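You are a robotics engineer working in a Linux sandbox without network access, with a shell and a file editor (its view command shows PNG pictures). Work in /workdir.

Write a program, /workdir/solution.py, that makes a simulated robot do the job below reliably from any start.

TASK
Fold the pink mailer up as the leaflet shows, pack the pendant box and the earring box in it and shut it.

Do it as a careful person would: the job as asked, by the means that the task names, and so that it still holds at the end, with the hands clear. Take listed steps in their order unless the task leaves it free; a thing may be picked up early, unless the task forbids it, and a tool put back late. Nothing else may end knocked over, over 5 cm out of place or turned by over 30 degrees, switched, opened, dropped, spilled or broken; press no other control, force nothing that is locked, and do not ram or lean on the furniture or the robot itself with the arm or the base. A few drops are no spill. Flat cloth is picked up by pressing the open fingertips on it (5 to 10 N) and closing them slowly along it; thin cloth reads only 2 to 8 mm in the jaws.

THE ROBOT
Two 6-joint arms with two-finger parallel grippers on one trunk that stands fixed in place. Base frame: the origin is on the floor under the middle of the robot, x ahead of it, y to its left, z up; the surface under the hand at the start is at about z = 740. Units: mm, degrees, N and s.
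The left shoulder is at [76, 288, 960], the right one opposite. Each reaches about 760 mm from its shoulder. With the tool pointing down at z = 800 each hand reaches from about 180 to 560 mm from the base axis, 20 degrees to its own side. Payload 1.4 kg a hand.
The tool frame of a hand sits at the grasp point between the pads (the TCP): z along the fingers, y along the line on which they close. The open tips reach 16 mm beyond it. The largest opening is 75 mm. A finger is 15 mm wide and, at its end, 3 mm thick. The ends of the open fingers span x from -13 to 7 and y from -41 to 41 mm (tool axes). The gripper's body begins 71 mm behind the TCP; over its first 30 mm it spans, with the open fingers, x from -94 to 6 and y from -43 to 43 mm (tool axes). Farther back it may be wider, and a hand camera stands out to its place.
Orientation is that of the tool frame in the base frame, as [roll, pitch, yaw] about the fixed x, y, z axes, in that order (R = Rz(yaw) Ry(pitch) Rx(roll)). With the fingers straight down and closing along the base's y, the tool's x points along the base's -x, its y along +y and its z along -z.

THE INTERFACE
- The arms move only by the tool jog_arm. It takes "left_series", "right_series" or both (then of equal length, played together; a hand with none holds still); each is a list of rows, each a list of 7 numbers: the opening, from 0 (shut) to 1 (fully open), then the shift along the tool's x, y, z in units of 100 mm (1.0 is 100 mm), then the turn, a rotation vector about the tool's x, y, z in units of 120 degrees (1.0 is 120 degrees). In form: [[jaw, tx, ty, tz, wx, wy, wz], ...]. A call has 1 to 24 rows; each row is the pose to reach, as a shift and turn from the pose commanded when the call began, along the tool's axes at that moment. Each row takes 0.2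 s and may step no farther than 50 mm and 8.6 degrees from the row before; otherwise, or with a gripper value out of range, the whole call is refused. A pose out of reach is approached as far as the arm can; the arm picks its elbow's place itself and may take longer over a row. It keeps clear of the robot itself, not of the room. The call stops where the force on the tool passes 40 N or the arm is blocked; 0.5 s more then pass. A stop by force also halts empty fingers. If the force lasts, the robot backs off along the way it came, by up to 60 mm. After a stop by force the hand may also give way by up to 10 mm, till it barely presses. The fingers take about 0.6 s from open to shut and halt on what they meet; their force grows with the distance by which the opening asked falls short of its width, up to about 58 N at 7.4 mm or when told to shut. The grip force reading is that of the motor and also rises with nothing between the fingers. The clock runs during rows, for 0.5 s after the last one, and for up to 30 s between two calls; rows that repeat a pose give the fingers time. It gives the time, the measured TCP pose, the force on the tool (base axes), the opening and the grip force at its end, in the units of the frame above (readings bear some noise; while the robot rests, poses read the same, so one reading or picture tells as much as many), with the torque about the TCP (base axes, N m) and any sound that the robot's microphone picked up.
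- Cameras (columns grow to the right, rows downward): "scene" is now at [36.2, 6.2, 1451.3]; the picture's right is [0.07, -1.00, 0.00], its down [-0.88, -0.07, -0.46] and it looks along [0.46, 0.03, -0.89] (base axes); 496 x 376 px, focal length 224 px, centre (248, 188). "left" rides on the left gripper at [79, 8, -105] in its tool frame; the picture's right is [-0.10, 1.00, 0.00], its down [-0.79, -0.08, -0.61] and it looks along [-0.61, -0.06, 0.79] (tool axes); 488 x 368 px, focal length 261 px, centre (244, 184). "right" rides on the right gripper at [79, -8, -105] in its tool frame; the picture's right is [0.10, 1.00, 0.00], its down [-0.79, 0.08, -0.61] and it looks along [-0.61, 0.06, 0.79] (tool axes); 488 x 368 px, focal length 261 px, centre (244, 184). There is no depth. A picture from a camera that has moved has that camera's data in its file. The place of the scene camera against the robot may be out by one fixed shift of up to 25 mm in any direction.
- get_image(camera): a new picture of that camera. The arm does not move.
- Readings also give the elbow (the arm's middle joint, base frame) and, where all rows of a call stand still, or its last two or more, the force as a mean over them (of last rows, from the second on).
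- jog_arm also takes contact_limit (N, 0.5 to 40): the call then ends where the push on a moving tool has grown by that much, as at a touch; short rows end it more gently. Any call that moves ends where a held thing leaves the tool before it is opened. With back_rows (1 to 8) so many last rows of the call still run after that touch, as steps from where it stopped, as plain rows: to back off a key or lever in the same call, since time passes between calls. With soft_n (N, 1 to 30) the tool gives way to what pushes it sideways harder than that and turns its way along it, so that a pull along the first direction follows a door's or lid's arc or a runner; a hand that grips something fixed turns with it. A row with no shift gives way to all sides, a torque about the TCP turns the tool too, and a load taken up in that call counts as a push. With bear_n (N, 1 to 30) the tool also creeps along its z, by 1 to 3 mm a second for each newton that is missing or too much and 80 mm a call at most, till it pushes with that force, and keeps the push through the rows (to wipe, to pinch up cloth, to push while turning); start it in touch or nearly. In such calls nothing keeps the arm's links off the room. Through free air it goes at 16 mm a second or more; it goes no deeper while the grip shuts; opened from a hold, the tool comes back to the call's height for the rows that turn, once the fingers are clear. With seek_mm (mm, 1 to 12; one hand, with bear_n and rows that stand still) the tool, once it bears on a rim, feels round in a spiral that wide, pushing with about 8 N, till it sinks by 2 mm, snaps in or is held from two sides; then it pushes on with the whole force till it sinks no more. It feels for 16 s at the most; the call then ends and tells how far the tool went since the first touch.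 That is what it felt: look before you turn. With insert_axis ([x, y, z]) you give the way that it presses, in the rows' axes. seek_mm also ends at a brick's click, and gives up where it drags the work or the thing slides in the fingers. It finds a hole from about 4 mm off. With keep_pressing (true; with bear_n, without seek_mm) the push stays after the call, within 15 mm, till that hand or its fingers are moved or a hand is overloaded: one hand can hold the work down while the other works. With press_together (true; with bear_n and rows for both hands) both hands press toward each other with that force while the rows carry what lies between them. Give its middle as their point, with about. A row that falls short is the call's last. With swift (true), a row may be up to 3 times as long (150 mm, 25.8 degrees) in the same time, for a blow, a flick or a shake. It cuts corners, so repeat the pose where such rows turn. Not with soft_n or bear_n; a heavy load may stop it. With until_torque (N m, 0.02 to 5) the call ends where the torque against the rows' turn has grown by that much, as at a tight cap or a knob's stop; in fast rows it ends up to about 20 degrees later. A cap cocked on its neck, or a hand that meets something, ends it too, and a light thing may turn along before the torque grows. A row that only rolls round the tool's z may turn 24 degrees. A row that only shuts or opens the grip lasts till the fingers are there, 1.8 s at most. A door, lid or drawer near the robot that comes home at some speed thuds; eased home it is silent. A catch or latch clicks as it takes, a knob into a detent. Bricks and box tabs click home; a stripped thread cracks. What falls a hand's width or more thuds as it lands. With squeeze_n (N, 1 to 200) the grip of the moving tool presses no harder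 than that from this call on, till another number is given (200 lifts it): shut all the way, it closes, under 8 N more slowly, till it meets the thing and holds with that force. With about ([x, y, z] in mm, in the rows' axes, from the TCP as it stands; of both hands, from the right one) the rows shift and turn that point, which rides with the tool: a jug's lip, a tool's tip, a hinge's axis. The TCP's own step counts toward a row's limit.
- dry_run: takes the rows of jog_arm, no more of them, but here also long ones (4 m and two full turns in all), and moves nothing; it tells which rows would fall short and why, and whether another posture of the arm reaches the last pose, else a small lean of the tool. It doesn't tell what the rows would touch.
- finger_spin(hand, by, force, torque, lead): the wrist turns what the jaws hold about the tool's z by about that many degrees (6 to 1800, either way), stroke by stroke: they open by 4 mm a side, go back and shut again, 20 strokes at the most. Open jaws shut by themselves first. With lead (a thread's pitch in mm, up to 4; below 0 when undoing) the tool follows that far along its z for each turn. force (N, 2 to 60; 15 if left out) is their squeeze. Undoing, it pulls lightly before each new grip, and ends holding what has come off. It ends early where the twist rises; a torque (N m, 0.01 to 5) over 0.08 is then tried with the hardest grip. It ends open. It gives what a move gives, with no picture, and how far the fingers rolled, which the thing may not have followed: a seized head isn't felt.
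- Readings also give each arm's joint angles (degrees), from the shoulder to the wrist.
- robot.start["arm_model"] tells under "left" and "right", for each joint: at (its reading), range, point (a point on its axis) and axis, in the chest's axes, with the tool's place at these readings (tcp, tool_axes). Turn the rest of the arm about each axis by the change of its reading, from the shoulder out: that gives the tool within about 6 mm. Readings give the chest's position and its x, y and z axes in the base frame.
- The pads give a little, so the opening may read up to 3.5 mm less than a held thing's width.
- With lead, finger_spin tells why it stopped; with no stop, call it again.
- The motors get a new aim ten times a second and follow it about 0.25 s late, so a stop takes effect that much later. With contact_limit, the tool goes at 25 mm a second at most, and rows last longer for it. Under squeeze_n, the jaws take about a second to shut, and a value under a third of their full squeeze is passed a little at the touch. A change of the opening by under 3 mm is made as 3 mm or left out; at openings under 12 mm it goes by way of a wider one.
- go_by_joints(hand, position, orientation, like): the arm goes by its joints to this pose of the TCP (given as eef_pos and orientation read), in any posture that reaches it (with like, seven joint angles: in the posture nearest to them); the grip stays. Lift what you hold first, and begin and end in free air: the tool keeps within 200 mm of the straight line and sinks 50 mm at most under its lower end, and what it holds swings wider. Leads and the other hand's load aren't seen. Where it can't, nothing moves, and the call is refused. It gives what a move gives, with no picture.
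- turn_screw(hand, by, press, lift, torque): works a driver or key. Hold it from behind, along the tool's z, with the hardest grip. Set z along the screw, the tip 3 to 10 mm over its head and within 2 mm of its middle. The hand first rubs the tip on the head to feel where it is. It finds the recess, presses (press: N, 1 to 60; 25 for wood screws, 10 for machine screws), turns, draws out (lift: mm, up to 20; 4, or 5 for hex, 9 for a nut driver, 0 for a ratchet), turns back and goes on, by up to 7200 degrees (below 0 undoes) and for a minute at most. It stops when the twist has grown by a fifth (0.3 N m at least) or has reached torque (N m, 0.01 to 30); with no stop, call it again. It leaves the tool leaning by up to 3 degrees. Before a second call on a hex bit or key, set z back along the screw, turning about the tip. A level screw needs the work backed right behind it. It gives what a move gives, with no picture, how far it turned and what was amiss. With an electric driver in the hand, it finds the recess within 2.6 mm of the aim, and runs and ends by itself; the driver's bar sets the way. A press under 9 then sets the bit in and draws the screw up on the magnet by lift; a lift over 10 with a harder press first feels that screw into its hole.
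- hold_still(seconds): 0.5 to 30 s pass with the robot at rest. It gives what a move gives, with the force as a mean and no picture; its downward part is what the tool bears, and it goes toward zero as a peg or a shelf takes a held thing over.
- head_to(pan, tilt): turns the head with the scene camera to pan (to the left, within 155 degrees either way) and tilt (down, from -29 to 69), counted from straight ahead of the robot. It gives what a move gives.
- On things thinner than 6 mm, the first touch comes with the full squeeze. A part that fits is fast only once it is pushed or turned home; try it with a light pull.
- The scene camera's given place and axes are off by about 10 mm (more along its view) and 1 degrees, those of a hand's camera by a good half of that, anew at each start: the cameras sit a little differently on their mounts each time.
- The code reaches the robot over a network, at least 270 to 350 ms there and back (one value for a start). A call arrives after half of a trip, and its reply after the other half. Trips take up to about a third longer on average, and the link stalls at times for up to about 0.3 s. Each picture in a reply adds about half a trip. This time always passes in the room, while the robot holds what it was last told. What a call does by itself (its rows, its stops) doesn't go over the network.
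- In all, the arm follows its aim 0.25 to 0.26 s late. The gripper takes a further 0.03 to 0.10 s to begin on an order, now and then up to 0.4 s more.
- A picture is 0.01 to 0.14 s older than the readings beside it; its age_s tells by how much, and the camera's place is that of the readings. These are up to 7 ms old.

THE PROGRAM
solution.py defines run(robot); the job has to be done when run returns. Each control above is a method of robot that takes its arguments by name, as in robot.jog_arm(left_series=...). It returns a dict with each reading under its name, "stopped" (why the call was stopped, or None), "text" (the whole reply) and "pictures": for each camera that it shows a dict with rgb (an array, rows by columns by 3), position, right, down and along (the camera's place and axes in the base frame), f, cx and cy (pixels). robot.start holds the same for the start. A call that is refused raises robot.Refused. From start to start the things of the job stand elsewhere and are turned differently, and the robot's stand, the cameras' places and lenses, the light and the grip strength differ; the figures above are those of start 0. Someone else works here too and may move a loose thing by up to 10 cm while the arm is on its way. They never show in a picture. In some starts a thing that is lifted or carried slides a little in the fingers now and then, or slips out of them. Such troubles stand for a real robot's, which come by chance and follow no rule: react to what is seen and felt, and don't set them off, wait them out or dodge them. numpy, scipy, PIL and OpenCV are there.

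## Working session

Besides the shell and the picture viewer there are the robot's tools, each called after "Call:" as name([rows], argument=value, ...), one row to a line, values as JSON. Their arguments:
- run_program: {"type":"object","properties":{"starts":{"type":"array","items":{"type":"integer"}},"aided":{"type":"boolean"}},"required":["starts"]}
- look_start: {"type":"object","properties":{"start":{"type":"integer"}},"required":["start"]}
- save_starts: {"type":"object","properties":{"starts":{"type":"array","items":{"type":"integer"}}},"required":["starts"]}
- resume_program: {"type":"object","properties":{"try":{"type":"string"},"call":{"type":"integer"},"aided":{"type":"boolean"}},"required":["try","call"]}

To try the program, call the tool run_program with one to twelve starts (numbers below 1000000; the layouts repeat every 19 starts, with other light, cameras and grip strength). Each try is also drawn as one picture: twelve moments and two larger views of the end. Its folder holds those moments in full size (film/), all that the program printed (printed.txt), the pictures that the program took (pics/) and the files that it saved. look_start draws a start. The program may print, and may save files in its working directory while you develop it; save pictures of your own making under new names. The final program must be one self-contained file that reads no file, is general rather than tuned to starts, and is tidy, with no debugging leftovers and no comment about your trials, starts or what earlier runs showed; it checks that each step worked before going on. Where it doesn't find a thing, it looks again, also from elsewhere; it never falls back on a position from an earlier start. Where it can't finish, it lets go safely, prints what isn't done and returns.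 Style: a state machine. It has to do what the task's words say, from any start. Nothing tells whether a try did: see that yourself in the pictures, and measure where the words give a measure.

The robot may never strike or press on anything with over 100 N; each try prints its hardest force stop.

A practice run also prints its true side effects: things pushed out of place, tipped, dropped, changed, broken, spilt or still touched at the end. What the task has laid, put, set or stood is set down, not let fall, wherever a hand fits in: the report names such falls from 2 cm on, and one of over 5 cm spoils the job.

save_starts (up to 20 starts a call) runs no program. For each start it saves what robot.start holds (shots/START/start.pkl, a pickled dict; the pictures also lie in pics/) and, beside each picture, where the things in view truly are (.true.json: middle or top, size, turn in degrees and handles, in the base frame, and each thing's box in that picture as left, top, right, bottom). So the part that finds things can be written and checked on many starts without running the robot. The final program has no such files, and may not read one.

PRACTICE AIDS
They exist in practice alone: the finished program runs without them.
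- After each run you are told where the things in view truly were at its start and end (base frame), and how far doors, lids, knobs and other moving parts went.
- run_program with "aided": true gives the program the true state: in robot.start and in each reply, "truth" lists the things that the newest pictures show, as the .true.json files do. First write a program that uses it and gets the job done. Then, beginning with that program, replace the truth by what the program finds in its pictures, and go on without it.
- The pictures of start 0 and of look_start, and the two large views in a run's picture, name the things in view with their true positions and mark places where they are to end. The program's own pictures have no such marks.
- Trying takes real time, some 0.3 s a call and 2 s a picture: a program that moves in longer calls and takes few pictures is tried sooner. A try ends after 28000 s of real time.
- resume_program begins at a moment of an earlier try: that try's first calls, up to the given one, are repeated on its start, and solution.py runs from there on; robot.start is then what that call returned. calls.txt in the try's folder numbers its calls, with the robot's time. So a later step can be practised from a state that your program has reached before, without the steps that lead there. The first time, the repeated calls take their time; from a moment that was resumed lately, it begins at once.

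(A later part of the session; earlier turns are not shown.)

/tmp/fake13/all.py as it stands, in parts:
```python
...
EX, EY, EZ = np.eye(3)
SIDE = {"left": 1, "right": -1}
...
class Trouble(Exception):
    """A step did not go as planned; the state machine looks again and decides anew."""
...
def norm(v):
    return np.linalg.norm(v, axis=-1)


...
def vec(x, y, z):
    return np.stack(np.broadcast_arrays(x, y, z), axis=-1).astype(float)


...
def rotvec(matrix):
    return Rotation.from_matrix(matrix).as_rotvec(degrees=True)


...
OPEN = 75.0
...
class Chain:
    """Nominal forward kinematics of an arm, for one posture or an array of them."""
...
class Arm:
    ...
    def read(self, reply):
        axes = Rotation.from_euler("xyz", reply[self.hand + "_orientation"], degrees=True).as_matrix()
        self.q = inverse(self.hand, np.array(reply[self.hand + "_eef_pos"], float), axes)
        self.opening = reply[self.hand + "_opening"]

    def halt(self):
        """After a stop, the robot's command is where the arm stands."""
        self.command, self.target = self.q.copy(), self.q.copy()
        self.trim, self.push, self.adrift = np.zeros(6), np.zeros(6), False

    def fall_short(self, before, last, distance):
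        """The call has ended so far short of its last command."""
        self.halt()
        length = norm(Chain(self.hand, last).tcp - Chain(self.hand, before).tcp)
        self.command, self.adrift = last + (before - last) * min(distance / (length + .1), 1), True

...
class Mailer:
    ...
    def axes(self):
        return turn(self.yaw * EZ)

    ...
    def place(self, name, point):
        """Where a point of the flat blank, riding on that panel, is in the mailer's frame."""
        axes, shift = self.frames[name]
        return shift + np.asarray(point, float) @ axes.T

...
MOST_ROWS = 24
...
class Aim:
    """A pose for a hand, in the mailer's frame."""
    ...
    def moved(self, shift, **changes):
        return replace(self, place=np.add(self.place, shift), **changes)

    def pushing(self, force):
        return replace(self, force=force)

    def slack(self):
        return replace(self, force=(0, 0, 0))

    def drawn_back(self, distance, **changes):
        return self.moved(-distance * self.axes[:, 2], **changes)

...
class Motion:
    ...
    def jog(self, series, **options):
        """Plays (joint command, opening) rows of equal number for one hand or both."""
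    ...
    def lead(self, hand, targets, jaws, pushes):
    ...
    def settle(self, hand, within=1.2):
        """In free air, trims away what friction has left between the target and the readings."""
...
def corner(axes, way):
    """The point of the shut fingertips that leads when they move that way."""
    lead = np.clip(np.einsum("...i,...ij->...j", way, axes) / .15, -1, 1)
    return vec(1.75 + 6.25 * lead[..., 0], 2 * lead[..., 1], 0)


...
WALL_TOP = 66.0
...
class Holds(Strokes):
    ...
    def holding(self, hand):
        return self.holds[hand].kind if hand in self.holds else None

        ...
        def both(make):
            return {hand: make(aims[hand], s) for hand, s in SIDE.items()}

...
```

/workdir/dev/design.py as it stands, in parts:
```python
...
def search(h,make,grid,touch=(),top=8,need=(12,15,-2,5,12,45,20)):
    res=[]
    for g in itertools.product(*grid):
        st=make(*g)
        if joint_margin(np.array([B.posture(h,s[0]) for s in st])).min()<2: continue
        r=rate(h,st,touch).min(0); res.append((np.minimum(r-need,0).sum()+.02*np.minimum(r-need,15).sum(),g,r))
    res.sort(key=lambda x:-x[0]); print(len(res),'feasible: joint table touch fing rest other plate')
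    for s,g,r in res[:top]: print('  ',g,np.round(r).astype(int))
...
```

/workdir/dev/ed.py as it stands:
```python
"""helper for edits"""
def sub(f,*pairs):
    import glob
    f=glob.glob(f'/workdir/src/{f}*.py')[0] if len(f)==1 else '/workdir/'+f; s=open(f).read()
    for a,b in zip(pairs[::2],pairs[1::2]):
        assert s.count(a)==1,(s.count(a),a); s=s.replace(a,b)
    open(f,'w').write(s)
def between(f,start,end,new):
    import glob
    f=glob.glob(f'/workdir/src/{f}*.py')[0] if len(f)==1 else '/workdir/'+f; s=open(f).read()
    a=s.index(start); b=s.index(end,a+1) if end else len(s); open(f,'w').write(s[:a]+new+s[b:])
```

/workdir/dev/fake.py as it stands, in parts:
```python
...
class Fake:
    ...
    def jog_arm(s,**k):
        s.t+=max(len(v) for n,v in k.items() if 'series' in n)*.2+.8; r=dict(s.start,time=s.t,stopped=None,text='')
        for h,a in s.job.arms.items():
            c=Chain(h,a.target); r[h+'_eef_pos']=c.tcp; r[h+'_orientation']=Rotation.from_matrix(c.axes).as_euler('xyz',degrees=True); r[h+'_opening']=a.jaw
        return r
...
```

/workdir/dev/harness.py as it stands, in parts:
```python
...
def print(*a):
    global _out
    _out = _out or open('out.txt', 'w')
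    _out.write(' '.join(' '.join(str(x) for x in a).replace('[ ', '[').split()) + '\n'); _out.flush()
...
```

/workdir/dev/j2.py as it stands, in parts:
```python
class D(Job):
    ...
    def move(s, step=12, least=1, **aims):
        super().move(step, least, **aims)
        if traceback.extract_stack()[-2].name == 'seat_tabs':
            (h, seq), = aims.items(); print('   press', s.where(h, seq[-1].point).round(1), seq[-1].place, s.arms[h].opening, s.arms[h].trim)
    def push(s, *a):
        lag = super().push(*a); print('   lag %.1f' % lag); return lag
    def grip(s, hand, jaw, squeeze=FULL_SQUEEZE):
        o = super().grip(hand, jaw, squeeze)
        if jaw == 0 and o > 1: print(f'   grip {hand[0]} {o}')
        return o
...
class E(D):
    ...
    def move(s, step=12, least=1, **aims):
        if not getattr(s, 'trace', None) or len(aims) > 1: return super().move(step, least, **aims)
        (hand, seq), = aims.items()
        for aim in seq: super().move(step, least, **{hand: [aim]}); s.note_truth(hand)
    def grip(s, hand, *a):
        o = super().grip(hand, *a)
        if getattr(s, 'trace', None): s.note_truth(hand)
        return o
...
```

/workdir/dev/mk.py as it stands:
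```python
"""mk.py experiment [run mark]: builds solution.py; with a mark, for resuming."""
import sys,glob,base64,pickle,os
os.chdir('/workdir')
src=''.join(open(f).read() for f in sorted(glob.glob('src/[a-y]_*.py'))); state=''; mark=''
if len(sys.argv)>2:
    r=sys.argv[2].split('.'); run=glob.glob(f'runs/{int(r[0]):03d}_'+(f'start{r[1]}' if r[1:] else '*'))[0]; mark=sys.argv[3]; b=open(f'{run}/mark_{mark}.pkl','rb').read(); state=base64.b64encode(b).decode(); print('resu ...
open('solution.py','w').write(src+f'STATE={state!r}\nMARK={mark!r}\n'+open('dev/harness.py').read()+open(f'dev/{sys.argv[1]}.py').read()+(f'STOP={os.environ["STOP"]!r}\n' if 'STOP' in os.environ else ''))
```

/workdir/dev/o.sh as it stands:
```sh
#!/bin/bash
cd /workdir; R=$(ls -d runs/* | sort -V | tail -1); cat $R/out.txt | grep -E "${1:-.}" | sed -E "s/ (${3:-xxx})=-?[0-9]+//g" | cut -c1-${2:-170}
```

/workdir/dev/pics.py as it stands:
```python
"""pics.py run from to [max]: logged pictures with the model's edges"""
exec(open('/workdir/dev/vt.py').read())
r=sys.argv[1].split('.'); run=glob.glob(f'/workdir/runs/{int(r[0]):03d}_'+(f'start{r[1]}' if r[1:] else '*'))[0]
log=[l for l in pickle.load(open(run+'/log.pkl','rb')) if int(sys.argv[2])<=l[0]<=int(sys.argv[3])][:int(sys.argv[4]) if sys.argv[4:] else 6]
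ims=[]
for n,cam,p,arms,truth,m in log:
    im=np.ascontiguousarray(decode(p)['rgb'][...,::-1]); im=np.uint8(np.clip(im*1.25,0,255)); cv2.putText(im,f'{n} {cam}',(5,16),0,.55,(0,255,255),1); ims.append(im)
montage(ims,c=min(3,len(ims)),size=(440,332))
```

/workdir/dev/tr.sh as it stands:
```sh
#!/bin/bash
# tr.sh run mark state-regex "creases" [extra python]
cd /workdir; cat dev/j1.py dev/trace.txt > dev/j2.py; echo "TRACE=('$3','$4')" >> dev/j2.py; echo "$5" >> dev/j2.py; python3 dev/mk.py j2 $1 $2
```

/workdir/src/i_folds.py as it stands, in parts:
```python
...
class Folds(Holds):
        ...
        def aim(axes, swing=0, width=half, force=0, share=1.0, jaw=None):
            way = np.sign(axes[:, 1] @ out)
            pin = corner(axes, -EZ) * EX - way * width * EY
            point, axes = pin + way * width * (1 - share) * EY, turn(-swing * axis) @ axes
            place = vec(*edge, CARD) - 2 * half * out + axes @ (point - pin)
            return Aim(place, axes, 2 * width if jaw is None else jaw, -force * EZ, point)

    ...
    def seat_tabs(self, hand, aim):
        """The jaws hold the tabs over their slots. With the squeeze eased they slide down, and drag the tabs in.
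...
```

```bash
cd /workdir && sed -n 1,53p dev/harness.py | cut -c1-260; grep -n "^59[0-4]\|^6[45][0-9]" runs/120_start13/calls.txt | cut -c1-200 | head; sed -n 60,224p src/b_arm.py
```

```text
import pickle, base64, builtins, time, traceback
np.set_printoptions(precision=1, suppress=True, linewidth=200)
_out = None
def print(*a):
    global _out
    _out = _out or open('out.txt', 'w')
    _out.write(' '.join(' '.join(str(x) for x in a).replace('[ ', '[').split()) + '\n'); _out.flush()
def short(n): return ''.join(w[0] for w in n.replace('lid wing', 'wing').replace('lid','Lid').split())
class Proxy:
    def __init__(s, robot, calls): s.r, s.n, s.start, s.Refused, s.last, s.log, s.job, s.truth = robot, calls, robot.start, robot.Refused, robot.start, [], None, {}
    def __getattr__(s, name):
        def call(**k):
            r = getattr(s.r, name)(**k); s.n += 1
            if name == 'get_image':
                s.truth.update({t['name']: dict(t, n=s.n) for t in r.get('truth') or []}); p = dict(r['pictures'][k['camera']]); p['rgb'] = cv2.imencode('.png', p['rgb'])[1]
                s.log.append((s.n, k['camera'], p, {h: (a.q, a.opening, a.errors) for h, a in s.job.arms.items()}, r.get('truth'), s.job.mailer and (s.job.mailer.x, s.job.mailer.y, s.job.mailer.yaw, dict(s.job.mailer.folds))))
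            elif name != 'dry_run':
                s.last = r
                for l in r['text'].split('\n'):
                    if re.search('sound|click|thud|crack', l): print('   SOUND', s.n, l[:120], {k: v for k, v in r.items() if 'sound' in k})
                if r['stopped'] or 'short' in r['text']: 
                    print('  TEXT', s.n, (r['stopped'] or '')[:70], [l[:150] for l in r['text'].split('\n') if 'short' in l])
                    if 'left the tool' not in r['text']:
                        for h in SIDE:
                            if h + '_series' in k: print('   ', h, 'q', np.round(r[h + '_joint angles']), 'from', s.job.arms[h].q.round(), 'to', s.job.arms[h].command.round(), 'at', r[h + '_eef_pos'], 'F', r[h + '_ft_force'], 'rows', len(k[h + '_series']))
            return r
        return call
def true_mailer(truth, old):
    T = {t['name'].replace('pink mailer ', ''): t for t in truth}
    m = (old or Mailer(400, 100, 0)).folded({k: t['now'] for k, t in T.items() if 'now' in t})
    A, Bw = [], []
    MID = {'front wall': (-85.4, 0), 'back wall': (85.6, 0), 'lid': (169.6, 0), 'tuck flap': (251.5, 0)}
    for h, s in SIDE.items(): MID.update({h + ' front ear': (-84.1, s * 108.7), h + ' back ear': (84.1, s * 108.7), h + ' outer wall': (0, s * 119.8), h + ' wall top': (0, s * 154.7), h + ' inner wall': (0, s * 189.1)})
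    for k, t in T.items():
        if k == 'pink mailer': A += [np.zeros(3)]; Bw += [t['centre']]
        elif k in MID and all(n in T or n == 'base' for n in (PANELS[k].parent, PANELS[PANELS[k].parent].parent or 'base')): A += [m.place(k, (*MID[k], 1.5))]; Bw += [t['centre']]
    if len(A) < 3: return m, T
    A, Bw = np.array(A)[:, :2], np.array(Bw)[:, :2]; a, b = A - A.mean(0), Bw - Bw.mean(0)
    yaw = atan2((a[:, 0] * b[:, 1] - a[:, 1] * b[:, 0]).sum(), (a * b).sum()); c = Bw.mean(0) - turn(yaw * EZ)[:2, :2] @ A.mean(0)
    return replace(m, x=c[0], y=c[1], yaw=yaw), T
def brief(m): return f'{m.x:.1f} {m.y:.1f} {m.yaw:.1f} ' + ' '.join(f'{short(k)}={v:.0f}' for k, v in m.folds.items() if abs(v) > 1.5)
def save_mark(s, name):
    d = {k: v for k, v in s.__dict__.items() if k not in ('robot', 'arms', 'mailer', 'blocks', 'seen', 'holds', 'cargo')}
    d['_holds'] = {h: v.__dict__ for h, v in getattr(s, 'holds', {}).items()}; c = getattr(s, 'cargo', None); d['_cargo'] = c and (*c[:3], c[3].__dict__)
    d['_arms'] = {h: a.__dict__ for h, a in s.arms.items()}; d['_mailer'] = s.mailer and (s.mailer.x, s.mailer.y, s.mailer.yaw, s.mailer.folds); d['_n'] = s.robot.n
    d['_blocks'] = {k: b.__dict__ for k, b in s.blocks.items()}; d['_truth'] = s.robot.truth; d['_start'] = {h: {k: (v if k != 'rgb' else np.zeros((368, 488, 0))) for k, v in s.robot.start['pictures'][h].items()} for h in SIDE}
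    pickle.dump(d, open(f'mark_{name}.pkl', 'wb'))
def restore(cls, p, d):
    job = cls(p); p.n = d.pop('_n'); p.truth = d.pop('_truth'); p.start = dict(p.start, pictures=d.pop('_start'))
    for h, v in d.pop('_arms').items(): job.arms[h].__dict__.update({'asked': v['jaw'], 'adrift': False, **v})
    m = d.pop('_mailer'); job.mailer = m and Mailer(*m); job.blocks = {k: Block(**b) for k, b in d.pop('_blocks').items()}; job.holds = {h: Hold(**v) for h, v in d.pop('_holds', {}).items()}; c = d.pop('_cargo', None); [setattr(v, 'place', job.where(h)) for h,
    if hasattr(job, 'squeezed'): job.tabs = {h: 2 * (h in job.squeezed) for h in SIDE}; del job.squeezed
    return job
590:590 1407.7 s get_image
591:591 1408.2 s get_image
592:592 1411.2 s jog_arm
593:593 1412.9 s jog_arm
594:594 1414.3 s jog_arm
    s = SIDE[hand]
    wrist = tcp + axes @ WRIST - [60, 300.0 * s, 960]
    azimuth = atan2(wrist[..., 1], wrist[..., 0])
    out = heading(azimuth)
    across, z = np.cross(EZ, out), axes[..., 2]
    last = z - across * dot(z, across)[..., None]
    last = last / norm(last)[..., None]
    swing = atan2(dot(z, across), dot(z, last))
    y = across * cos(swing)[..., None] - last * sin(swing)[..., None]
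    roll = atan2(dot(axes[..., 0], y), dot(axes[..., 1], y))
    knuckle = wrist - WRIST_LINK * last - 20 * out
    a, b = dot(knuckle, out), knuckle[..., 2]
    c = (a * a + b * b - UPPER_ARM ** 2 - FOREARM ** 2) / (2 * UPPER_ARM * FOREARM)
    bend = np.degrees(np.arccos(np.clip(c, -1, 1))) - 100 * np.maximum(c - 1, 0)
    shoulder = atan2(a, b) - atan2(FOREARM * sin(bend), UPPER_ARM + FOREARM * cos(bend))
    elbow = bend + ELBOW_BEND
    pitch = wrap(atan2(dot(last, out), last[..., 2]) - shoulder - elbow)
    return np.stack([-s * azimuth, shoulder, elbow, pitch, 90 + s * swing, -s * roll], -1)


def joint_margin(q):
    return np.minimum(q - JOINT_LOW, JOINT_HIGH - q).min(-1)


def hand_distance(points, opening):
    """Distances of points, given in the tool frame, from the fingers and from the rest of the hand."""
    x, y, z = points[..., 0], np.abs(points[..., 1]), points[..., 2]
    depth, gap = 16 - z, y - opening / 2
    fingers = np.maximum.reduce([-depth, depth - 90, x - 6, (-6.5 - depth - x) * .707, -gap,
                                 (gap - 1.5 - .29 * depth) * .96])
    body = np.maximum.reduce([z + 71, -101 - z, x - 6, -94 - x, y - max(45, opening / 2 + 27)])
    neck = np.maximum.reduce([z + 101, -190 - z, np.hypot(x + 44, y) - 32])
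    camera = np.sqrt((x - np.clip(x, -14, 81)) ** 2 + y ** 2 + (z + 108) ** 2) - 5 - 18 * (x > 55)
    return fingers, np.minimum.reduce([body, neck, camera])


def hand_balls(opening):
    """Balls that outline a hand, in the tool frame."""
    points = [sheet(vec(-94, -max(45, opening / 2 + 27), z), 100 * EX, 2 * max(45, opening / 2 + 27) * EY, 25)
              for z in (-71, -101)]
    for s, depth in itertools.product((1, -1), (0, 20, 40, 60, 85)):
        y = s * (opening / 2 + 1.5 + .29 * depth)
        points.append(line([5.5, y, 16 - depth], [-6.5 - depth, y, 16 - depth], 25))
    return np.r_[balls(np.concatenate(points)), [[81, 0, -108, 23], [30, 0, -108, 6], [-44, 0, -130, 32]]]


def link_balls(chain):
    """Balls that outline an arm from its shoulder to its wrist."""
    places = [chain.wrist, chain.wrist - 55 * chain.swing, chain.knuckle]
    places += [chain.knuckle + (chain.elbow - chain.knuckle) * t for t in (.2, .4, .6, .8, 1)]
    places += [chain.elbow + (chain.shoulder - chain.elbow) * t for t in (.25, .5)]
    places = np.stack(places, -2)
    return np.concatenate([places, np.full(places.shape[:-1] + (1,), 38.0)], -1)


class Arm:
    """One arm: what its motors read, what it was last told, and how its true pose differs.

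    `errors` holds the joints' offsets (0:6), the shift and turn of the camera on its mount (6:12),
    those of the whole arm (12:18), and how much more than FLEX the big and small joints sag (18:20).
    """

    def __init__(self, hand, start):
        self.hand, self.errors = hand, np.zeros(20)
        self.read(start)
        chain, (place, axes) = Chain(hand, self.q), given_pose(start["pictures"][hand])
        self.mount = chain.axes.T @ (place - chain.tcp), chain.axes.T @ axes
        self.jaw = self.asked = min(self.opening, OPEN)  # the opening that is planned, and the one last sent
        self.drift = np.zeros(6)
        self.load, self.squeeze = 0.0, None  # the radius of what the fingers carry, and how hard they hold it
        self.halt()

    def read(self, reply):
        axes = Rotation.from_euler("xyz", reply[self.hand + "_orientation"], degrees=True).as_matrix()
        self.q = inverse(self.hand, np.array(reply[self.hand + "_eef_pos"], float), axes)
        self.opening = reply[self.hand + "_opening"]

    def halt(self):
        """After a stop, the robot's command is where the arm stands."""
        self.command, self.target = self.q.copy(), self.q.copy()
        self.trim, self.push, self.adrift = np.zeros(6), np.zeros(6), False

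    def fall_short(self, before, last, distance):
        """The call has ended so far short of its last command."""
        self.halt()
        length = norm(Chain(self.hand, last).tcp - Chain(self.hand, before).tcp)
        self.command, self.adrift = last + (before - last) * min(distance / (length + .1), 1), True

    def resume(self):
        """The robot may change its command as the jaws let go. In free air, that shows as an unexplained lag."""
        expected = self.q + PLAY * self.drift
        changed = self.adrift and (np.abs(self.command - expected - self.trim) > 2 * PLAY + .25).any()
        if changed:
            self.command, self.trim = expected, np.zeros(6)
        self.adrift = False
        return changed

    def sag(self, q, errors):
        return errors[:6] + FLEX * (1 + np.repeat(errors[18:], 3)) * Chain(self.hand, q).weight()

    def frame(self, q, errors=None):
        """True place and axes of the tool at the readings q."""
        errors = self.errors if errors is None else errors
        chain, tilt = Chain(self.hand, q + self.sag(q, errors)), turn(errors[15:18])
        return PIVOT + (chain.tcp - PIVOT) @ tilt.T + errors[12:15], tilt @ chain.axes

    def tip(self, q=None):
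        tcp, axes = self.frame(self.q if q is None else q)
        return tcp + axes @ TIP, axes

    def strained(self):
        """The readings at which the free arm would stand as it now does under its load."""
        return self.q - FLEX * STIFFNESS * (self.command - self.q - PLAY * self.drift - self.trim)

    def camera(self, q, errors=None):
        errors = self.errors if errors is None else errors
        tcp, axes = self.frame(q, errors)
        return tcp + axes @ (self.mount[0] + errors[6:9]), axes @ turn(errors[9:12]) @ self.mount[1]

    def posture(self, tip, axes):
        """The readings at which the fingertips truly have this pose."""
        tilt = turn(self.errors[15:18])
        q = inverse(self.hand, PIVOT + (tip - axes @ TIP - PIVOT - self.errors[12:15]) @ tilt, tilt.T @ axes)
        return q - self.sag(q - self.errors[:6], self.errors)

    def outline(self, q, opening):
        """Balls that outline the hand and the arm in one posture."""
        (tcp, axes), hand = self.frame(q), hand_balls(opening)
        return np.r_[np.c_[tcp + hand[:, :3] @ axes.T, hand[:, 3]], link_balls(Chain(self.hand, q))]

    def blockers(self, q, opening):
        """Sets of balls whose hulls cover the arm in a picture: the fingers, the hand's body, its camera, the links."""
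        (tcp, axes), chain, parts = self.frame(q), Chain(self.hand, q), []
        for s in (1, -1):
            parts.append([(x, s * (opening / 2 + y), 16 - depth, 2) for depth in (0, 87) for x in (7, -7 - depth)
                          for y in (0, 2 + .3 * depth)])
        parts += [[(x, y, z, 3) for x in (6, -94) for y in (-62, 62) for z in (-71, -101)],
                  [(-14, 0, -108, 8), (60, 0, -108, 8)], [(70, 0, -108, 27), (85, 0, -108, 27)]]
        parts = [np.c_[tcp + np.array(part)[:, :3] @ axes.T, np.array(part)[:, 3]] for part in parts]
        joints = [tcp + axes @ [-44, 0, -115], chain.wrist, chain.knuckle, chain.elbow, chain.shoulder]
        return parts + [balls(line(a, b, 50), r) for a, b, r in zip(joints, joints[1:], (38, 45, 50, 60))]

    def clearance(self, postures, opening, obstacles):
        """For each posture, how far the fingers and the rest of the arm keep from the obstacle balls."""
        (tcp, axes), links = self.frame(postures), link_balls(Chain(self.hand, postures))
        tcp, axes, links, points, radii = map(np.float32, (tcp, axes, links, obstacles[:, :3], obstacles[:, 3]))
        found = []
        for batch in np.array_split(np.arange(len(tcp)), min(len(tcp), len(tcp) * len(points) // 40000 + 1)):
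            fingers, rest = hand_distance((points - tcp[batch, None]) @ axes[batch], float(opening))
            centres = links[batch, :, :3]
            squares = (dot(centres, centres)[..., None] - 2 * centres @ points.T).min(1) + dot(points, points)
            rest = np.minimum(rest, np.sqrt(np.abs(squares)) - links[0, 0, 3])
            found.append([(fingers - radii).min(1), (rest - radii).min(1)])
        return np.concatenate(found, 1, dtype=float)

    def headroom(self, postures, opening):
        """For each posture, how far the fingers and the rest of the arm keep from the table and the room's sides."""
        (tcp, axes), hand = self.frame(postures), hand_balls(opening)
        links = link_balls(Chain(self.hand, postures))
        centres = np.concatenate([tcp[:, None] + hand[:, :3] @ axes.transpose(0, 2, 1), links[..., :3]], 1)
        room = np.minimum(centres[..., 2] - TABLE, ROOM_SIDE - np.abs(centres[..., 1])) - np.r_[hand[:, 3], links[0, :, 3]]
        tips = np.r_[hand[:, 2] > -40, np.zeros(links.shape[1], bool)]
        return room[:, tips].min(1), room[:, ~tips].min(1)
```

```bash
cd /workdir && for f in runs/1[01]*_start*/out.txt; do awk -v f=$f '/^[0-9]+ /{st=$0} /^TEXT/{print f, substr(st,1,34), "|", substr($0,1,75)}' $f; done | sed 's/runs.//; s/.out.txt//' | cut -c1-130 | tail -40; python3 - <<'E'
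exec(open('dev/ed.py').read())
sub('dev/harness.py', "                s.last = r\n", "                was, s.last = s.last, r\n", "                    if 'left the tool' not in r['text']:\n", "                    for h in SIDE:\n                        if h + '_series' not in k and s.job.holding(h): print('    idle', h, 'moved', np.subtract(r[h + '_eef_pos'], was[h + '_eef_pos']), 'F', was[h + '_ft_force'], r[h + '_ft_force'], r['stopped'])\n                    if 'left the tool' not in r['text']:\n")
E
dev/tr.sh 110.13 36 "tuck" "L tf fw" "CAMS=('scene','right')"
```

```text
100_start4 16 roll the right wall [call 317 t | TEXT 328 stopped in row 1 (right hand): the force on the tool passed its li
103_start0 5 push the back wall up [call 128  | TEXT 131 ['right hand out of reach, approached as far as the arm can: row 2
103_start0 5 push the back wall up [call 128  | TEXT 133 ['right hand out of reach, approached as far as the arm can: row 1
103_start0 5 push the back wall up [call 128  | TEXT 135 ['right hand out of reach, approached as far as the arm can: row 1
103_start0 5 push the back wall up [call 128  | TEXT 137 ['right hand out of reach, approached as far as the arm can: row 1
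103_start1 3 hook the left lid wing [call 89  | TEXT 97 ["left hand out of reach, approached as far as the arm can: row 1 (
103_start1 11 clasp the front wall [call 233  | TEXT 241 stopped in row 12 (left hand): the held thing left the tool; the c
103_start1 23 roll the left wall [call 372 t  | TEXT 383 ["left hand out of reach, approached as far as the arm can: row 6 
103_start1 23 roll the left wall [call 372 t  | TEXT 384 ["left hand out of reach, approached as far as the arm can: row 1 
103_start1 23 roll the left wall [call 372 t  | TEXT 386 ["left hand out of reach, approached as far as the arm can: row 1 
103_start1 23 roll the left wall [call 372 t  | TEXT 388 ["left hand out of reach, approached as far as the arm can: row 1 
103_start1 23 roll the left wall [call 372 t  | TEXT 394 ["left hand out of reach, approached as far as the arm can: row 1 
103_start2 24 roll the left wall [call 381 t  | TEXT 392 ["left hand out of reach, approached as far as the arm can: row 6 
103_start2 24 roll the left wall [call 381 t  | TEXT 393 ["left hand out of reach, approached as far as the arm can: row 1 
103_start2 24 roll the left wall [call 381 t  | TEXT 395 ["left hand out of reach, approached as far as the arm can: row 1 
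103_start2 24 roll the left wall [call 381 t  | TEXT 397 ["left hand out of reach, approached as far as the arm can: row 1 
103_start2 24 roll the left wall [call 381 t  | TEXT 403 ["left hand out of reach, approached as far as the arm can: row 1 
103_start5 24 roll the left wall [call 396 t  | TEXT 407 ["left hand out of reach, approached as far as the arm can: row 8 
103_start5 24 roll the left wall [call 396 t  | TEXT 408 ["left hand out of reach, approached as far as the arm can: row 1 
103_start5 24 roll the left wall [call 396 t  | TEXT 410 ["left hand out of reach, approached as far as the arm can: row 1 
103_start5 24 roll the left wall [call 396 t  | TEXT 412 ["left hand out of reach, approached as far as the arm can: row 1 
103_start5 24 roll the left wall [call 396 t  | TEXT 418 ["left hand out of reach, approached as far as the arm can: row 1 
103_start9 22 roll the left wall [call 360 t  | TEXT 371 ["left hand out of reach, approached as far as the arm can: row 7 
103_start9 22 roll the left wall [call 360 t  | TEXT 372 ["left hand out of reach, approached as far as the arm can: row 1 
103_start9 22 roll the left wall [call 360 t  | TEXT 374 ["left hand out of reach, approached as far as the arm can: row 1 
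103_start9 22 roll the left wall [call 360 t  | TEXT 376 ["left hand out of reach, approached as far as the arm can: row 1 
103_start9 22 roll the left wall [call 360 t  | TEXT 382 ["left hand out of reach, approached as far as the arm can: row 1 
105_start1 3 hook the left lid wing [call 88  | TEXT 100 ["left hand out of reach, approached as far as the arm can: row 1 
105_start11 22 roll the left wall [call 375 t  | TEXT 386 ["left hand out of reach, approached as far as the arm can: row 8 
105_start2 10 clasp the front wall [call 223  | TEXT 232 stopped in row 12 (left hand): the held thing left the tool; the c
105_start5 36 tuck the flap in [call 540 t 13 | TEXT 548 stopped in row 18 (left hand): the held thing left the tool; the c
110_start15 12 clasp the front wall [call 266  | TEXT 272 stopped in row 12 (left hand): the held thing left the tool; the c
resume 110_start13 call 550
```

Call:
resume_program(try="110_start13", call=550, aided=true)

```text
start 13: the program ran to its end; ended at 1434 s after 61 calls; force stops 0; side effects: mailer right side is still touched; mailer right roll is still touched; picture: runs/121_start13/film.png
truly, at the start (base frame, mm): pink mailer middle [338.0, 166.0, 741.0], turned -113.0 degrees; pendant box middle [403.0, -161.0, 757.0], turned 126.0 degrees; pink mailer inside top [342.0, 164.0, 743.0], turned -113.0 degrees; earring box middle [487.0, -99.0, 757.0], turned 126.0 degrees; pink mailer front wall middle [260.0, 200.0, 741.0], turned to 0.0 degrees (shut 90.0, open 0.0); pink mailer left outer wall middle [386.0, 276.0, 741.0], turned to -0.0 degrees (shut 90.0, open 0.0); pink mailer left front ear middle [304.0, 299.0, 741.0], turned to -0.0 degrees (shut 90.0, open 0.0); pink mailer back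 wall middle [417.0, 132.0, 741.0], turned to -0.0 degrees (shut 90.0, open 0.0); pink mailer left wall top middle [400.0, 308.0, 741.0], turned to 0.0 degrees (shut 90.0, open 0.0); pink mailer left back ear middle [459.0, 232.0, 741.0], turned to 0.0 degrees (shut 90.0, open 0.0); pink mailer right front ear middle [218.0, 100.0, 741.0], turned to -0.0 degrees (shut 90.0, open 0.0); pink mailer right outer wall middle [291.0, 56.0, 741.0], turned to -0.0 degrees (shut 90.0, open 0.0); pink mailer left inner wall middle [414.0, 339.0, 741.0], turned to 0.0 degrees (shut 90.0, open 0.0); pink mailer right back ear middle [372.0, 33.0, 741.0], turned to 0.0 degrees (shut 90.0, open 0.0); pink mailer right wall top middle [277.0, 24.0, 741.0], turned to 0.0 degrees (shut 90.0, open 0.0); pink mailer lid middle [494.0, 98.0, 741.0], turned to -0.0 degrees (shut 90.0, open 0.0)
truly, at the end (base frame, mm): pink mailer middle [421.0, 122.0, 741.0], turned -87.0 degrees; pink mailer right wall top middle [426.0, 37.0, 805.0], turned to 80.4 degrees (shut 90.0, open 0.0); pink mailer right outer wall middle [426.0, 34.0, 773.0], turned to 89.6 degrees (shut 90.0, open 0.0); pink mailer lid middle [422.0, 122.0, 802.0], turned to 91.5 degrees (shut 90.0, open 0.0); pink mailer front wall middle [367.0, 119.0, 773.0], turned to 89.3 degrees (shut 90.0, open 0.0); pink mailer tuck flap middle [370.0, 120.0, 772.0], turned to 88.1 degrees (shut 90.0, open 0.0); pink mailer left wall top middle [417.0, 207.0, 805.0], turned to 83.0 degrees (shut 90.0, open 0.0); pink mailer left lid wing middle [419.0, 197.0, 779.0], turned to 96.0 degrees (shut 90.0, open 0.0); pink mailer left inner wall middle [417.0, 204.0, 774.0], turned to 96.3 degrees (shut 90.0, open 0.0); pink mailer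 left outer wall middle [417.0, 211.0, 773.0], turned to 89.6 degrees (shut 90.0, open 0.0); order board middle [443.0, -131.0, 744.0], turned 126.0 degrees; mailer leaflet middle [792.0, 195.0, 873.0], turned -81.0 degrees
truly, parts that move: pink mailer front wall turns from 90 (shut) to 0 (open) degrees: 0 at the start, 0 to 89.8 on the way, 89.3 at the end; pink mailer left outer wall turns from 90 (shut) to 0 (open) degrees: -0 at the start, -0 to 89.6 on the way, 89.6 at the end; pink mailer left front ear turns from 90 (shut) to 0 (open) degrees: -0 at the start, -0 to -0 on the way, -0 at the end; pink mailer back wall turns from 90 (shut) to 0 (open) degrees: -0 at the start, -0 to 90.8 on the way, 90.8 at the end; pink mailer left wall top turns from 90 (shut) to 0 (open) degrees: 0 at the start, 0 to 83 on the way, 83 at the end; pink mailer left back ear turns from 90 (shut) to 0 (open) degrees: 0 at the start, 0 to 0 on the way, 0 at the end; pink mailer right front ear turns from 90 (shut) to 0 (open) degrees: -0 at the start, -0 to -0 on the way, -0 at the end; pink mailer right outer wall turns from 90 (shut) to 0 (open) degrees: -0 at the start, -0 to 90.4 on the way, 89.6 at the end
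```

```bash
cd /workdir && dev/o.sh . 330 | tail -13
```

```text
~ 591 l tip [-26. 15. 96.] aim [-24. 13. 99.] jaw 33 m [2. 3. -0.] fw=90 L=62 tf=115
TEXT 592 stopped in row 9 (left hand): the held thing left the tool; the comman []
idle right moved [0.5 1. 9.4] F [-0.1, -2.5, 17.2] [0.1, -1.6, 0.7] stopped in row 9 (left hand): the held thing left the tool; the commanded pose is now the measured one
TEXT 593 stopped in row 3 (left hand): the held thing left the tool; the comman []
idle right moved [2.1 -0.6 -2.4] F [0.1, -1.6, 0.7] [0.4, -0.7, 1.2] stopped in row 3 (left hand): the held thing left the tool; the commanded pose is now the measured one
~ 596 l tip [-34. 15. 80.] aim [-30. 13. 84.] jaw 29 m [6. 3. -0.] fw=90 L=75 tf=101
~ 599 l tip [-42. 15. 78.] aim [-38. 13. 80.] jaw 46 m [6. 3. -0.] fw=90 L=76 tf=101
~ 602 l tip [-53. 15. 75.] aim [-48. 13. 79.] jaw 59 m [4. 3. -0.] fw=90 L=80 tf=98
~ 605 l tip [-58. 15. 58.] aim [-51. 13. 61.] jaw 58 m [5. 3. -0.] fw=89 L=92 tf=88
~ 608 l tip [-54. 14. 58.] aim [-51. 13. 61.] jaw 58 m [5. 3. -0.] fw=89 L=92 tf=88
~ 611 l tip [-51. 11. 107.] aim [-51. 13. 106.] jaw 58 m [5. 3. -0.] fw=89 L=92 tf=88
STOPPED
END cpu 1 wall 46 calls 611
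```

```bash
cd /workdir && python3 - <<'E'
exec(open('dev/ed.py').read())
between('e', "    def jog(self", "    def lead(self", '''    def jog(self, series, **options):
        """Plays (joint command, opening) rows of equal number for one hand or both."""
        rows, arguments = self.divided(series), {}
        before = {hand: (arm.command, arm.q) for hand, arm in self.arms.items()}
        for hand in rows:
            arm, (commands, jaws) = self.arms[hand], zip(*rows[hand][:MOST_ROWS])
            start, chain = Chain(hand, arm.command), Chain(hand, commands)
            shifts, turns = (chain.tcp - start.tcp) @ start.axes / 100, rotvec(start.axes.T @ chain.axes) / 120
            arguments[hand + "_series"] = np.c_[np.clip(np.array(jaws) / OPEN, 0, 1), shifts, turns].tolist()
            arm.adrift |= arm.asked < arm.opening - 1 < max(jaws)
            arm.command, arm.jaw, arm.asked = commands[-1], jaws[-1], jaws[-1]
        reply, done = self.robot.jog_arm(**arguments, **options), MOST_ROWS
        for arm in self.arms.values():
            arm.read(reply)
        self.clicks += "".join(re.findall(r"heard: .*", reply["text"])).count("click")
        slip = re.search(r"row (\\d+).*left the tool", reply["stopped"] or "")
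        short = re.search(r"(\\w+) hand out of reach.*?row (\\d+).*?short by (?!0\\.0 mm and \\d\\.)([\\d.]+)",
                          reply["text"])
        if slip:
            done = int(slip[1])
            for hand in rows:
                self.arms[hand].command = self.arms[hand].q
                rows[hand] += rows[hand][-1:]
            self.press_again(rows, before)
        elif short:
            for hand in rows:
                commands = [before[hand][0]] + [q for q, _ in rows[hand][:int(short[2])]]
                self.arms[hand].fall_short(*commands[-2:], float(short[3]) * (hand == short[1]))
            raise (Crowded if "other arm" in reply["text"] else Trouble)(f"the {short[1]} hand fell short of its aim")
        elif reply["stopped"]:
            for hand in rows:
                self.arms[hand].halt()
            self.press_again(rows, before)
            raise Trouble(f"an arm stopped: {reply['stopped']}")
        if len(rows[hand]) > done:
            self.jog({hand: rest[done:] for hand, rest in rows.items()}, **options)

    def divided(self, series):
        """The rows, with more between them wherever a step would be too long."""
        rows, last = {hand: [] for hand in series}, {hand: self.arms[hand].command for hand in series}
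        for step in zip(*series.values()):
            ends = [Chain(hand, [last[hand], q]) for hand, (q, _) in zip(series, step)]
            parts = 1 + int(max(max(norm(c.tcp[1] - c.tcp[0]) / 45, norm(rotvec(c.axes[0].T @ c.axes[1])) / 8)
                                for c in ends))
            for hand, (q, jaw) in zip(series, step):
                rows[hand] += [(between, jaw) for between in np.linspace(last[hand], q, parts + 1)[1:]]
                last[hand] = q
        return rows

    def press_again(self, moved, before):
        """A stop also sets the resting arm's command to where that arm stood, which takes its push away."""
        for hand in set(SIDE) - set(moved):
            arm = self.arms[hand]
            command, arm.command = before[hand]
            if arm.push.any():
                self.jog({hand: [(command, arm.jaw)] * 2})

''')
E
grep -n "" runs/110_start7/out.txt | sed -n 38,100p | cut -c1-175
```

```text
38:glance 0.000/33 at [380. 192. -1.] off [-3.4 3.4 0.1]
39:pin at [-5. 45.]
40:glance 0.000/14 at [379. 192. -1.] off [-3.8 2.9 0.2]
41:grip r 2.6
42:look 0.000/54 0.001/51 at [379. 191. -2.] off [-2.4 1.9 -0.1] fw=43 bw=60 lw=23(20) rfe=22
43:10 crease the back wall [call 224 t 592 cpu 52]
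44:plan l cost [6 9 8 6 0 0 0 0 0 2 3] lean 24 to 40 cam -135
45:plan r cost [18] lean 24 to -80 cam 167
46:glance 0.000/77 at [378. 192. -2.] off [-2.9 3. -0.1]
47:pin at [ 10. -143.]
48:glance 0.002/78 at [379. 194. -3.] off [-2.3 4.4 -0.9]
49:look 0.000/74 0.000/87 at [358. 190. 6.] off [-0.4 1.2 -0.1] fw=43 bw=85 lbe=-11 lw=20 rfe=22 rbe=-11
50:11 move the mailer to work on the right wall [call 250 t 669 cpu 59]
51:plan l cost [1] lean 11 to 90 cam 180
52:plan r cost [0] lean 11 to -90 cam 180
53:glance 0.000/58 at [356. 192. 6.] off [-2.3 2.8 -0.2]
54:look 0.000/92 at [378. 192. 1.] off [-1.1 2.8 -0.5] fw=41 bw=83 lbe=-11 lw=20 rfe=22 rbe=-11
55:12 clasp the front wall [call 266 t 707 cpu 61]
56:plan l cost [10 10] lean 40 to 94 cam 87
57:grip l 2.0
58:look 0.000/56 0.000/71 at [371. 193. 2.] off [-4. 3.5 0.2] fw=91 bw=81 lbe=-11 lw=21 rfe=22 rbe=-12
59:13 fold the right back ear in [call 278 t 733 cpu 62]
60:hold off left clasp [7.3 -1.7 0.1]
61:plan r cost [1 0 0 0 0 0 1 2 2 3 6] lean 46 to -140 cam 170
62:glance 0.000/59 at [371. 193. 2.] off [-3.4 3.8 0.2]
63:lag -2.1
64:hold off left clasp [6.7 -2. 0. ]
65:look 0.001/89 0.000/97 at [373. 192. 2.] off [-1.7 2.3 -0.1] fw=89 bw=72 lbe=-11 lw=21 rfe=24 rbe=87(84)
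66:14 fold the right front ear in [call 288 t 763 cpu 66]
67:plan r cost [0 0 0 0 0 0 0 0 4] lean 46 to -80 cam -73
68:glance 0.004/59 at [372. 192. 2.] off [-2.6 2.8 0.1]
69:lag -1.8
70:hold off left clasp [6. -1. 0.]
71:look 0.000/87 0.000/70 at [371. 193. 2.] off [-3.4 3.3 -0. ] fw=89 bw=71 lbe=-11 lw=22 rfe=87 rbe=86
72:15 set the back wall upright [call 298 t 792 cpu 70]
73:hold off left clasp [6.7 -1.5 0. ]
74:plan r cost [10 5] lean 64 to -80 cam 178
75:glance 0.000/58 at [371. 194. 2.] off [-3.2 4.2 0.2]
76:lag 1.8
77:hold off left clasp [6.3 -2.2 0.1]
78:look 0.000/85 0.000/49 at [372. 191. 1.] off [-1.9 2.3 -0.1] fw=89 bw=85 lbe=-11 lw=16 rfe=87(85) rbe=86
79:16 raise the right wall [call 309 t 828 cpu 80]
80:hold off left clasp [5.7 -0.2 0. ]
81:plan r cost [0 0 0 0 0 0 0 2] lean 46 to -112 cam 169
82:glance 0.000/62 at [371. 193. 1.] off [-2.3 3.9 -0.1]
83:hold off left clasp [12.7 -3.2 -0.5]
84:look 0.000/71 0.000/33 at [379. 194. 2.] off [-2.6 4.9 -0.2] fw=89 bw=81 lbe=-11 lw=17 rfe=87(85) rbe=85 row=44 rwt=8(17) riw=14(1)
85:17 roll the right wall [call 324 t 860 cpu 84]
86:hold off left clasp [5. -3.8 -0.5]
87:plan r cost [0 0 0 2 5 6 5 6 7] lean 24 to 180 cam -180
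88:glance 0.000/41 at [379. 194. 1.] off [-2.9 4.9 -0.3]
89:grip r 8.6
90:grip r 8.2
91:grip r 8.9
92:press [-7.3 -83.6 10. ] [-10. -84.5 10. ] 9.2 [0. 0. 0. 0. 0. 0.]
93:press [-7.2 -87.1 6.4] [-10. -84.5 10. ] 9.2 [0. 0. 0. 0. 0. 0.]
94:press [-39.3 -85.6 86.2] [-40.5 -84.5 86.5] 30.4 [0. 0. 0. 0. 0. 0.]
95:press [ 0.9 -86.5 80.5] [ 0. -84.5 81. ] 3.6 [0. 0. 0. 0. 0. 0.]
96:press [ 1.5 -75.9 70.9] [ 0. -84.5 67. ] 3.6 [0. -0.3 0.2 -0.1 0. 0.1]
97:press [-1.3 -85. 83.6] [ 0. -84.5 82. ] 3.6 [0. -0.3 0.2 -0.1 0. 0.1]
98:!! ['latch']
99:Could not roll the right wall: the tabs of the right wall have not clicked.
100:relocate 0.055/22 at [379. 194. 1.] off [-2.4 5.2 -0.3]
```

```bash
cd /workdir && grep -n "" runs/110_start12/out.txt | awk '/clasp the front/{p=1} p' | head -40 | cut -c1-175
```

```text
47:11 clasp the front wall [call 243 t 642 cpu 61]
48:plan l cost [22 20] lean 35 to 94 cam 88
49:grip l 2.3
50:look 0.000/54 0.000/70 at [385. 251. 3.] off [0.3 3.9 0. ] fw=89 bw=80 lbe=-11 lw=22 rfe=24(22) rbe=-12
51:12 fold the right back ear in [call 258 t 673 cpu 62]
52:plan r cost [1 0 0 0 0 0 1 2 2 4 8] lean 46 to -140 cam 170
53:glance 0.000/54 at [384. 253. 3.] off [-0.7 5.3 -0.1]
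54:lag -1.1
55:hold off left clasp [3.9 -4.1 -0.1]
56:look 0.000/93 0.000/98 at [385. 251. 3.] off [0.7 3.6 -0.1] fw=89 bw=71 lbe=-11 lw=22 rfe=23 rbe=86(84)
57:13 fold the right front ear in [call 268 t 704 cpu 65]
58:plan r cost [0 0 0 0 0 0 0 1 5] lean 46 to -80 cam -73
59:lag 0.2
60:look 0.000/67 0.000/92 at [386. 249. 3.] off [1. 1.4 -0.1] fw=89 bw=71 lbe=-11 lw=22 rfe=88(82) rbe=85
61:14 set the back wall upright [call 278 t 732 cpu 69]
62:plan r cost [44 22] lean 55 to -80 cam 132
63:lag 1.2
64:look 0.000/47 0.000/82 at [387. 252. 4.] off [1.6 3. 0. ] fw=89 bw=84 lbe=-11 lw=18 rfe=88(82) rbe=88(83) rw=0(-4)
65:15 set the back wall upright [call 294 t 774 cpu 71]
66:plan r cost [31 31] lean 64 to -100 cam 168
67:lag -3.5
68:look 0.000/46 0.000/83 at [384. 250. 2.] off [1.7 2.6 0. ] fw=89 bw=84 L=2 lbe=-11 lw=17 rfe=88(82) rbe=89(83) rw=-0(-3)
69:16 raise the right wall [call 305 t 801 cpu 72]
70:plan r cost [5 3 0 0 0 0 1 6] lean 47 to -117 cam 166
71:hold off left clasp [8.9 1.1 -0.6]
72:look 0.000/72 0.000/78 at [392. 251. 2.] off [2. 3. -0.3] fw=88 bw=79 lbe=-10 lw=17 rfe=84 rbe=84 rw=-0 row=46 rwt=9 riw=11(1)
73:17 roll the right wall [call 320 t 830 cpu 75]
74:plan r cost [0 0 1 5 12 13 9 10 22] lean 36 to 180 cam -180
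75:grip r 8.7
76:grip r 8.4
77:grip r 9.1
78:press [-6.6 -82.4 14.5] [-10. -84.5 10. ] 9.5 [0. 0. 0. 0. 0. 0.]
79:press [-8.4 -84.8 9.7] [-10. -84.5 10. ] 9.5 [0. 0. 0. 0. 0. 0.]
80:press [-54.6 -88.4 73.6] [-54.1 -84.5 78.7] 30.4 [0. 0. 0. 0. 0. 0.]
81:press [-0.4 -85.3 81. ] [ 0. -84.5 81. ] 2.7 [0. 0. 0. 0. 0. 0.]
82:press [ 0.1 -82.3 74.4] [ 0. -84.5 67. ] 2.7 [0. 0. 0. 0. 0. 0.]
83:press [-0.8 -86.7 76.5] [ 0. -84.5 82. ] 2.7 [0. 0. 0. 0. 0. 0.]
84:!! ['latch']
85:Could not roll the right wall: the tabs of the right wall have not clicked.
86:relocate 0.007/13 at [391. 251. 2.] off [1.8 3.2 0. ]
```

```bash
cd /workdir && for f in runs/10[35]_start*/out.txt runs/110_start*/out.txt; do awk -v f=$f '/^look/{l=$0; match(l,/bw=[0-9()]+/); bw=bw" "substr(l,RSTART+3,RLENGTH-3); if(l!~/bw=/)bw=""} /^[0-9]+ crease/{bw=""} /^[0-9]+ set the back/{bw=bw" N"} /^[0-9]+ roll the right/&&!d{d=1; s=bw; c=0; on=1; next} on&&/click/&&/SOUND/{c++} on&&/^press/{p++} on&&/^[0-9]+ /{print f, "bw:"s, "clicks",c, "press",p; on=0}' $f; done | sed 's/runs.//; s/.out.txt//'; python3 dev/pics.py 110.7 310 350 6
```

```text
103_start1 bw: 89 85 75 74 N 89 82 clicks 1 press 3
103_start14 bw: 88 85 74 73 N 88 82 clicks 1 press 3
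103_start2 bw: 90 85 76 75 N 90 83 clicks 1 press 3
103_start5 bw: 86 85 82 73 73 N 85 80 clicks 1 press 6
103_start9 bw: 89 85 78 77 N 89 83 clicks 1 press 3
105_start0 bw: 88 84 75 74 N 87 81 clicks 1 press 3
105_start1 bw: 89 84 76 74 N 89 84 clicks 1 press 3
105_start11 bw: 88 85 76 76 72 N 87 82 clicks 1 press 3
105_start2 bw: 90 85 74 73 N 90 83 clicks 1 press 3
105_start4 bw: 89 85 74 74 N 87 82 clicks 1 press 3
105_start5 bw: 88 84 75 74 N 88 83 clicks 1 press 3
105_start9 bw: 90 85 77 76 N 89 84 clicks 1 press 3
110_start12 bw: 86 83 80 71 71 N 84 N 84 79 clicks 0 press 6
110_start13 bw: 87 84 74 73 N 87 82 clicks 1 press 3
110_start15 bw: 92 90 86 78 76 N 91 87 clicks 1 press 3
110_start17 bw: 93 88 78 77 N 92 86 clicks 1 press 3
110_start18 bw: 89 86 76 75 N 87 82 clicks 1 press 3
110_start4 bw: 90 85 76 75 N 89 82 clicks 1 press 3
110_start7 bw: 85 83 81 72 71 N 85 81 clicks 0 press 6
110_start8 bw: 90 86 76 75 N 86(89) 83 clicks 1 press 3
```

View /workdir/v/a.png

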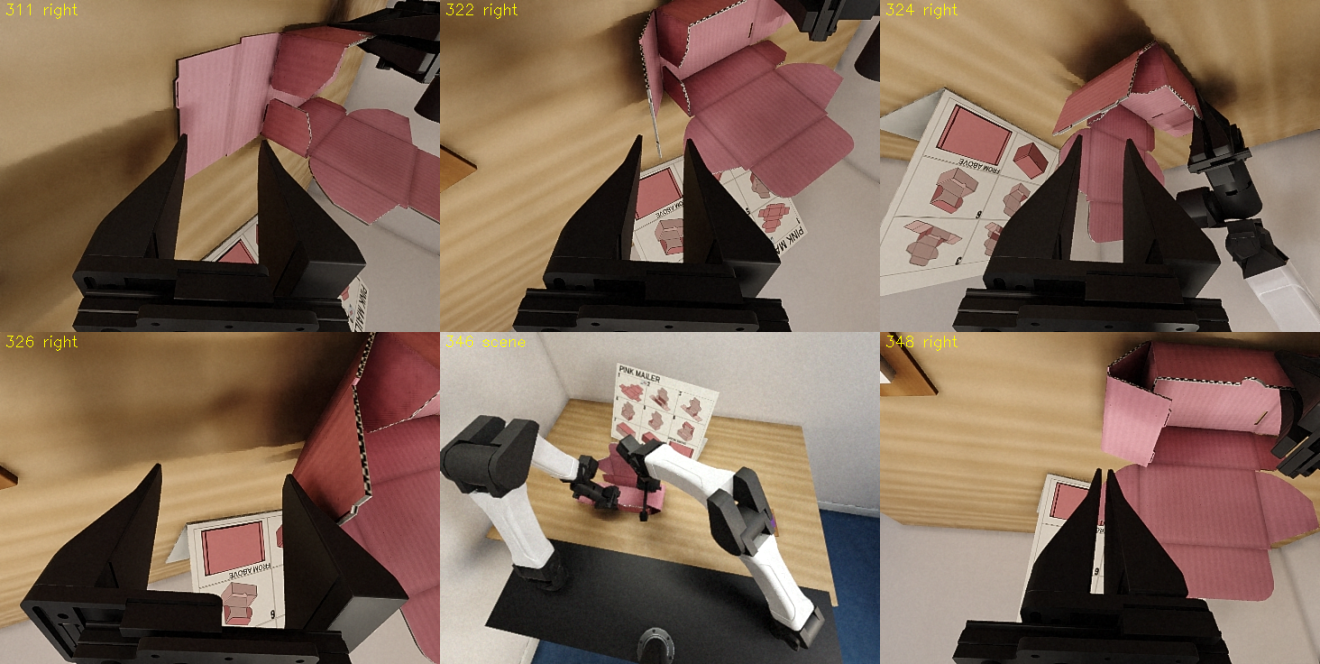

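```bash
cd /workdir && grep -A16 "roll the right" runs/103_start5/out.txt | head -18 | cut -c1-120; python3 - <<'E'
exec(open('dev/ed.py').read())
between('i', "    def seat_tabs", "    # -- the lid", '''    def seat_tabs(self, hand, aim):
        """The jaws hold the tabs over their slots. With the squeeze eased they slide down, and drag the tabs in.

        If one tab has not clicked by then, a press on top of the wall drives it home.
        """
        clicks = self.clicks
        for squeeze, force in ((5, 21), (8, 26), (11, 30)):
            down = aim.moved(-8 * EZ, force=-force * EZ)
            self.grip(hand, 0, squeeze)
            self.move(least=8, **{hand: [down, down]})
            self.move(least=3, **{hand: [down.slack()]})
            if self.clicks >= clicks + 2:
                break
            self.grip(hand, 16)
            self.move(least=2, **{hand: [aim.moved(3 * EZ, jaw=16)]})
            self.grip(hand, 0)
        self.grip(hand, 30)
        self.move(**{hand: [aim.drawn_back(75, jaw=30)]})
        if self.clicks == clicks + 1:
            top = Aim(vec(0, aim.place[1], WALL_TOP + 1), aim.axes, 3, point=corner(aim.axes, -EZ) * EX)
            self.move(least=3, **{hand: [top.moved(14 * EZ)]})
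            self.settle(hand, 1.5)
            self.move(least=3, **{hand: [top.pushing(-3 * EZ), top.pushing(-16 * EZ)]})
            self.move(least=3, **{hand: [top, top.moved(15 * EZ)]})

''')
E
dev/tr.sh 110.7 17 "roll the right" "bw row rwt riw rbe rfe" "CAMS=('scene','left')"
```

```text
17 roll the right wall [call 314 t 817 cpu 72]
plan r cost [0 0 0 1 5 5 5 5 4] lean 30 to 180 cam -180
grip r 12.2
grip r 8.4
grip r 9.1
press [10.2 -82.3 9.5] [ 8. -84.5 10. ] 9.1 [0. 0. 0. 0. 0. 0.]
press [ 9.9 -86.8 6.3] [ 8. -84.5 10. ] 9.1 [0. 0. 0. 0. 0. 0.]
press [-28.2 -85.6 83.6] [-29.5 -84.5 83. ] 30.1 [0. 0. 0. 0. 0. 0.]
press [-0.5 -85.7 80.7] [ 0. -84.5 81. ] 3.1 [0. 0. 0. 0. 0. 0.]
SOUND 330 heard: click, click {}
press [-3. -84.6 69.8] [ 0. -84.5 67. ] 3.1 [0. 0. 0. 0. 0. 0.]
press [ 0.1 -85.3 78.6] [ 0. -84.5 82. ] 3.1 [0. 0. 0. 0. 0. 0.]
look 0.000/56 at [371. 192. 0.] off [1.1 0.4 -0.4] fw=89 bw=87 lbe=-13 lw=18 rfe=84(90) rbe=87 row=87 rwt=90(80) riw=90(
18 hold the right wall [call 333 t 862 cpu 73]
plan r cost [2] lean 20 to 180 cam -180
grip r 8.8
19 open the left lid wing [call 341 t 874 cpu 73]
resume 110_start7 call 324
```

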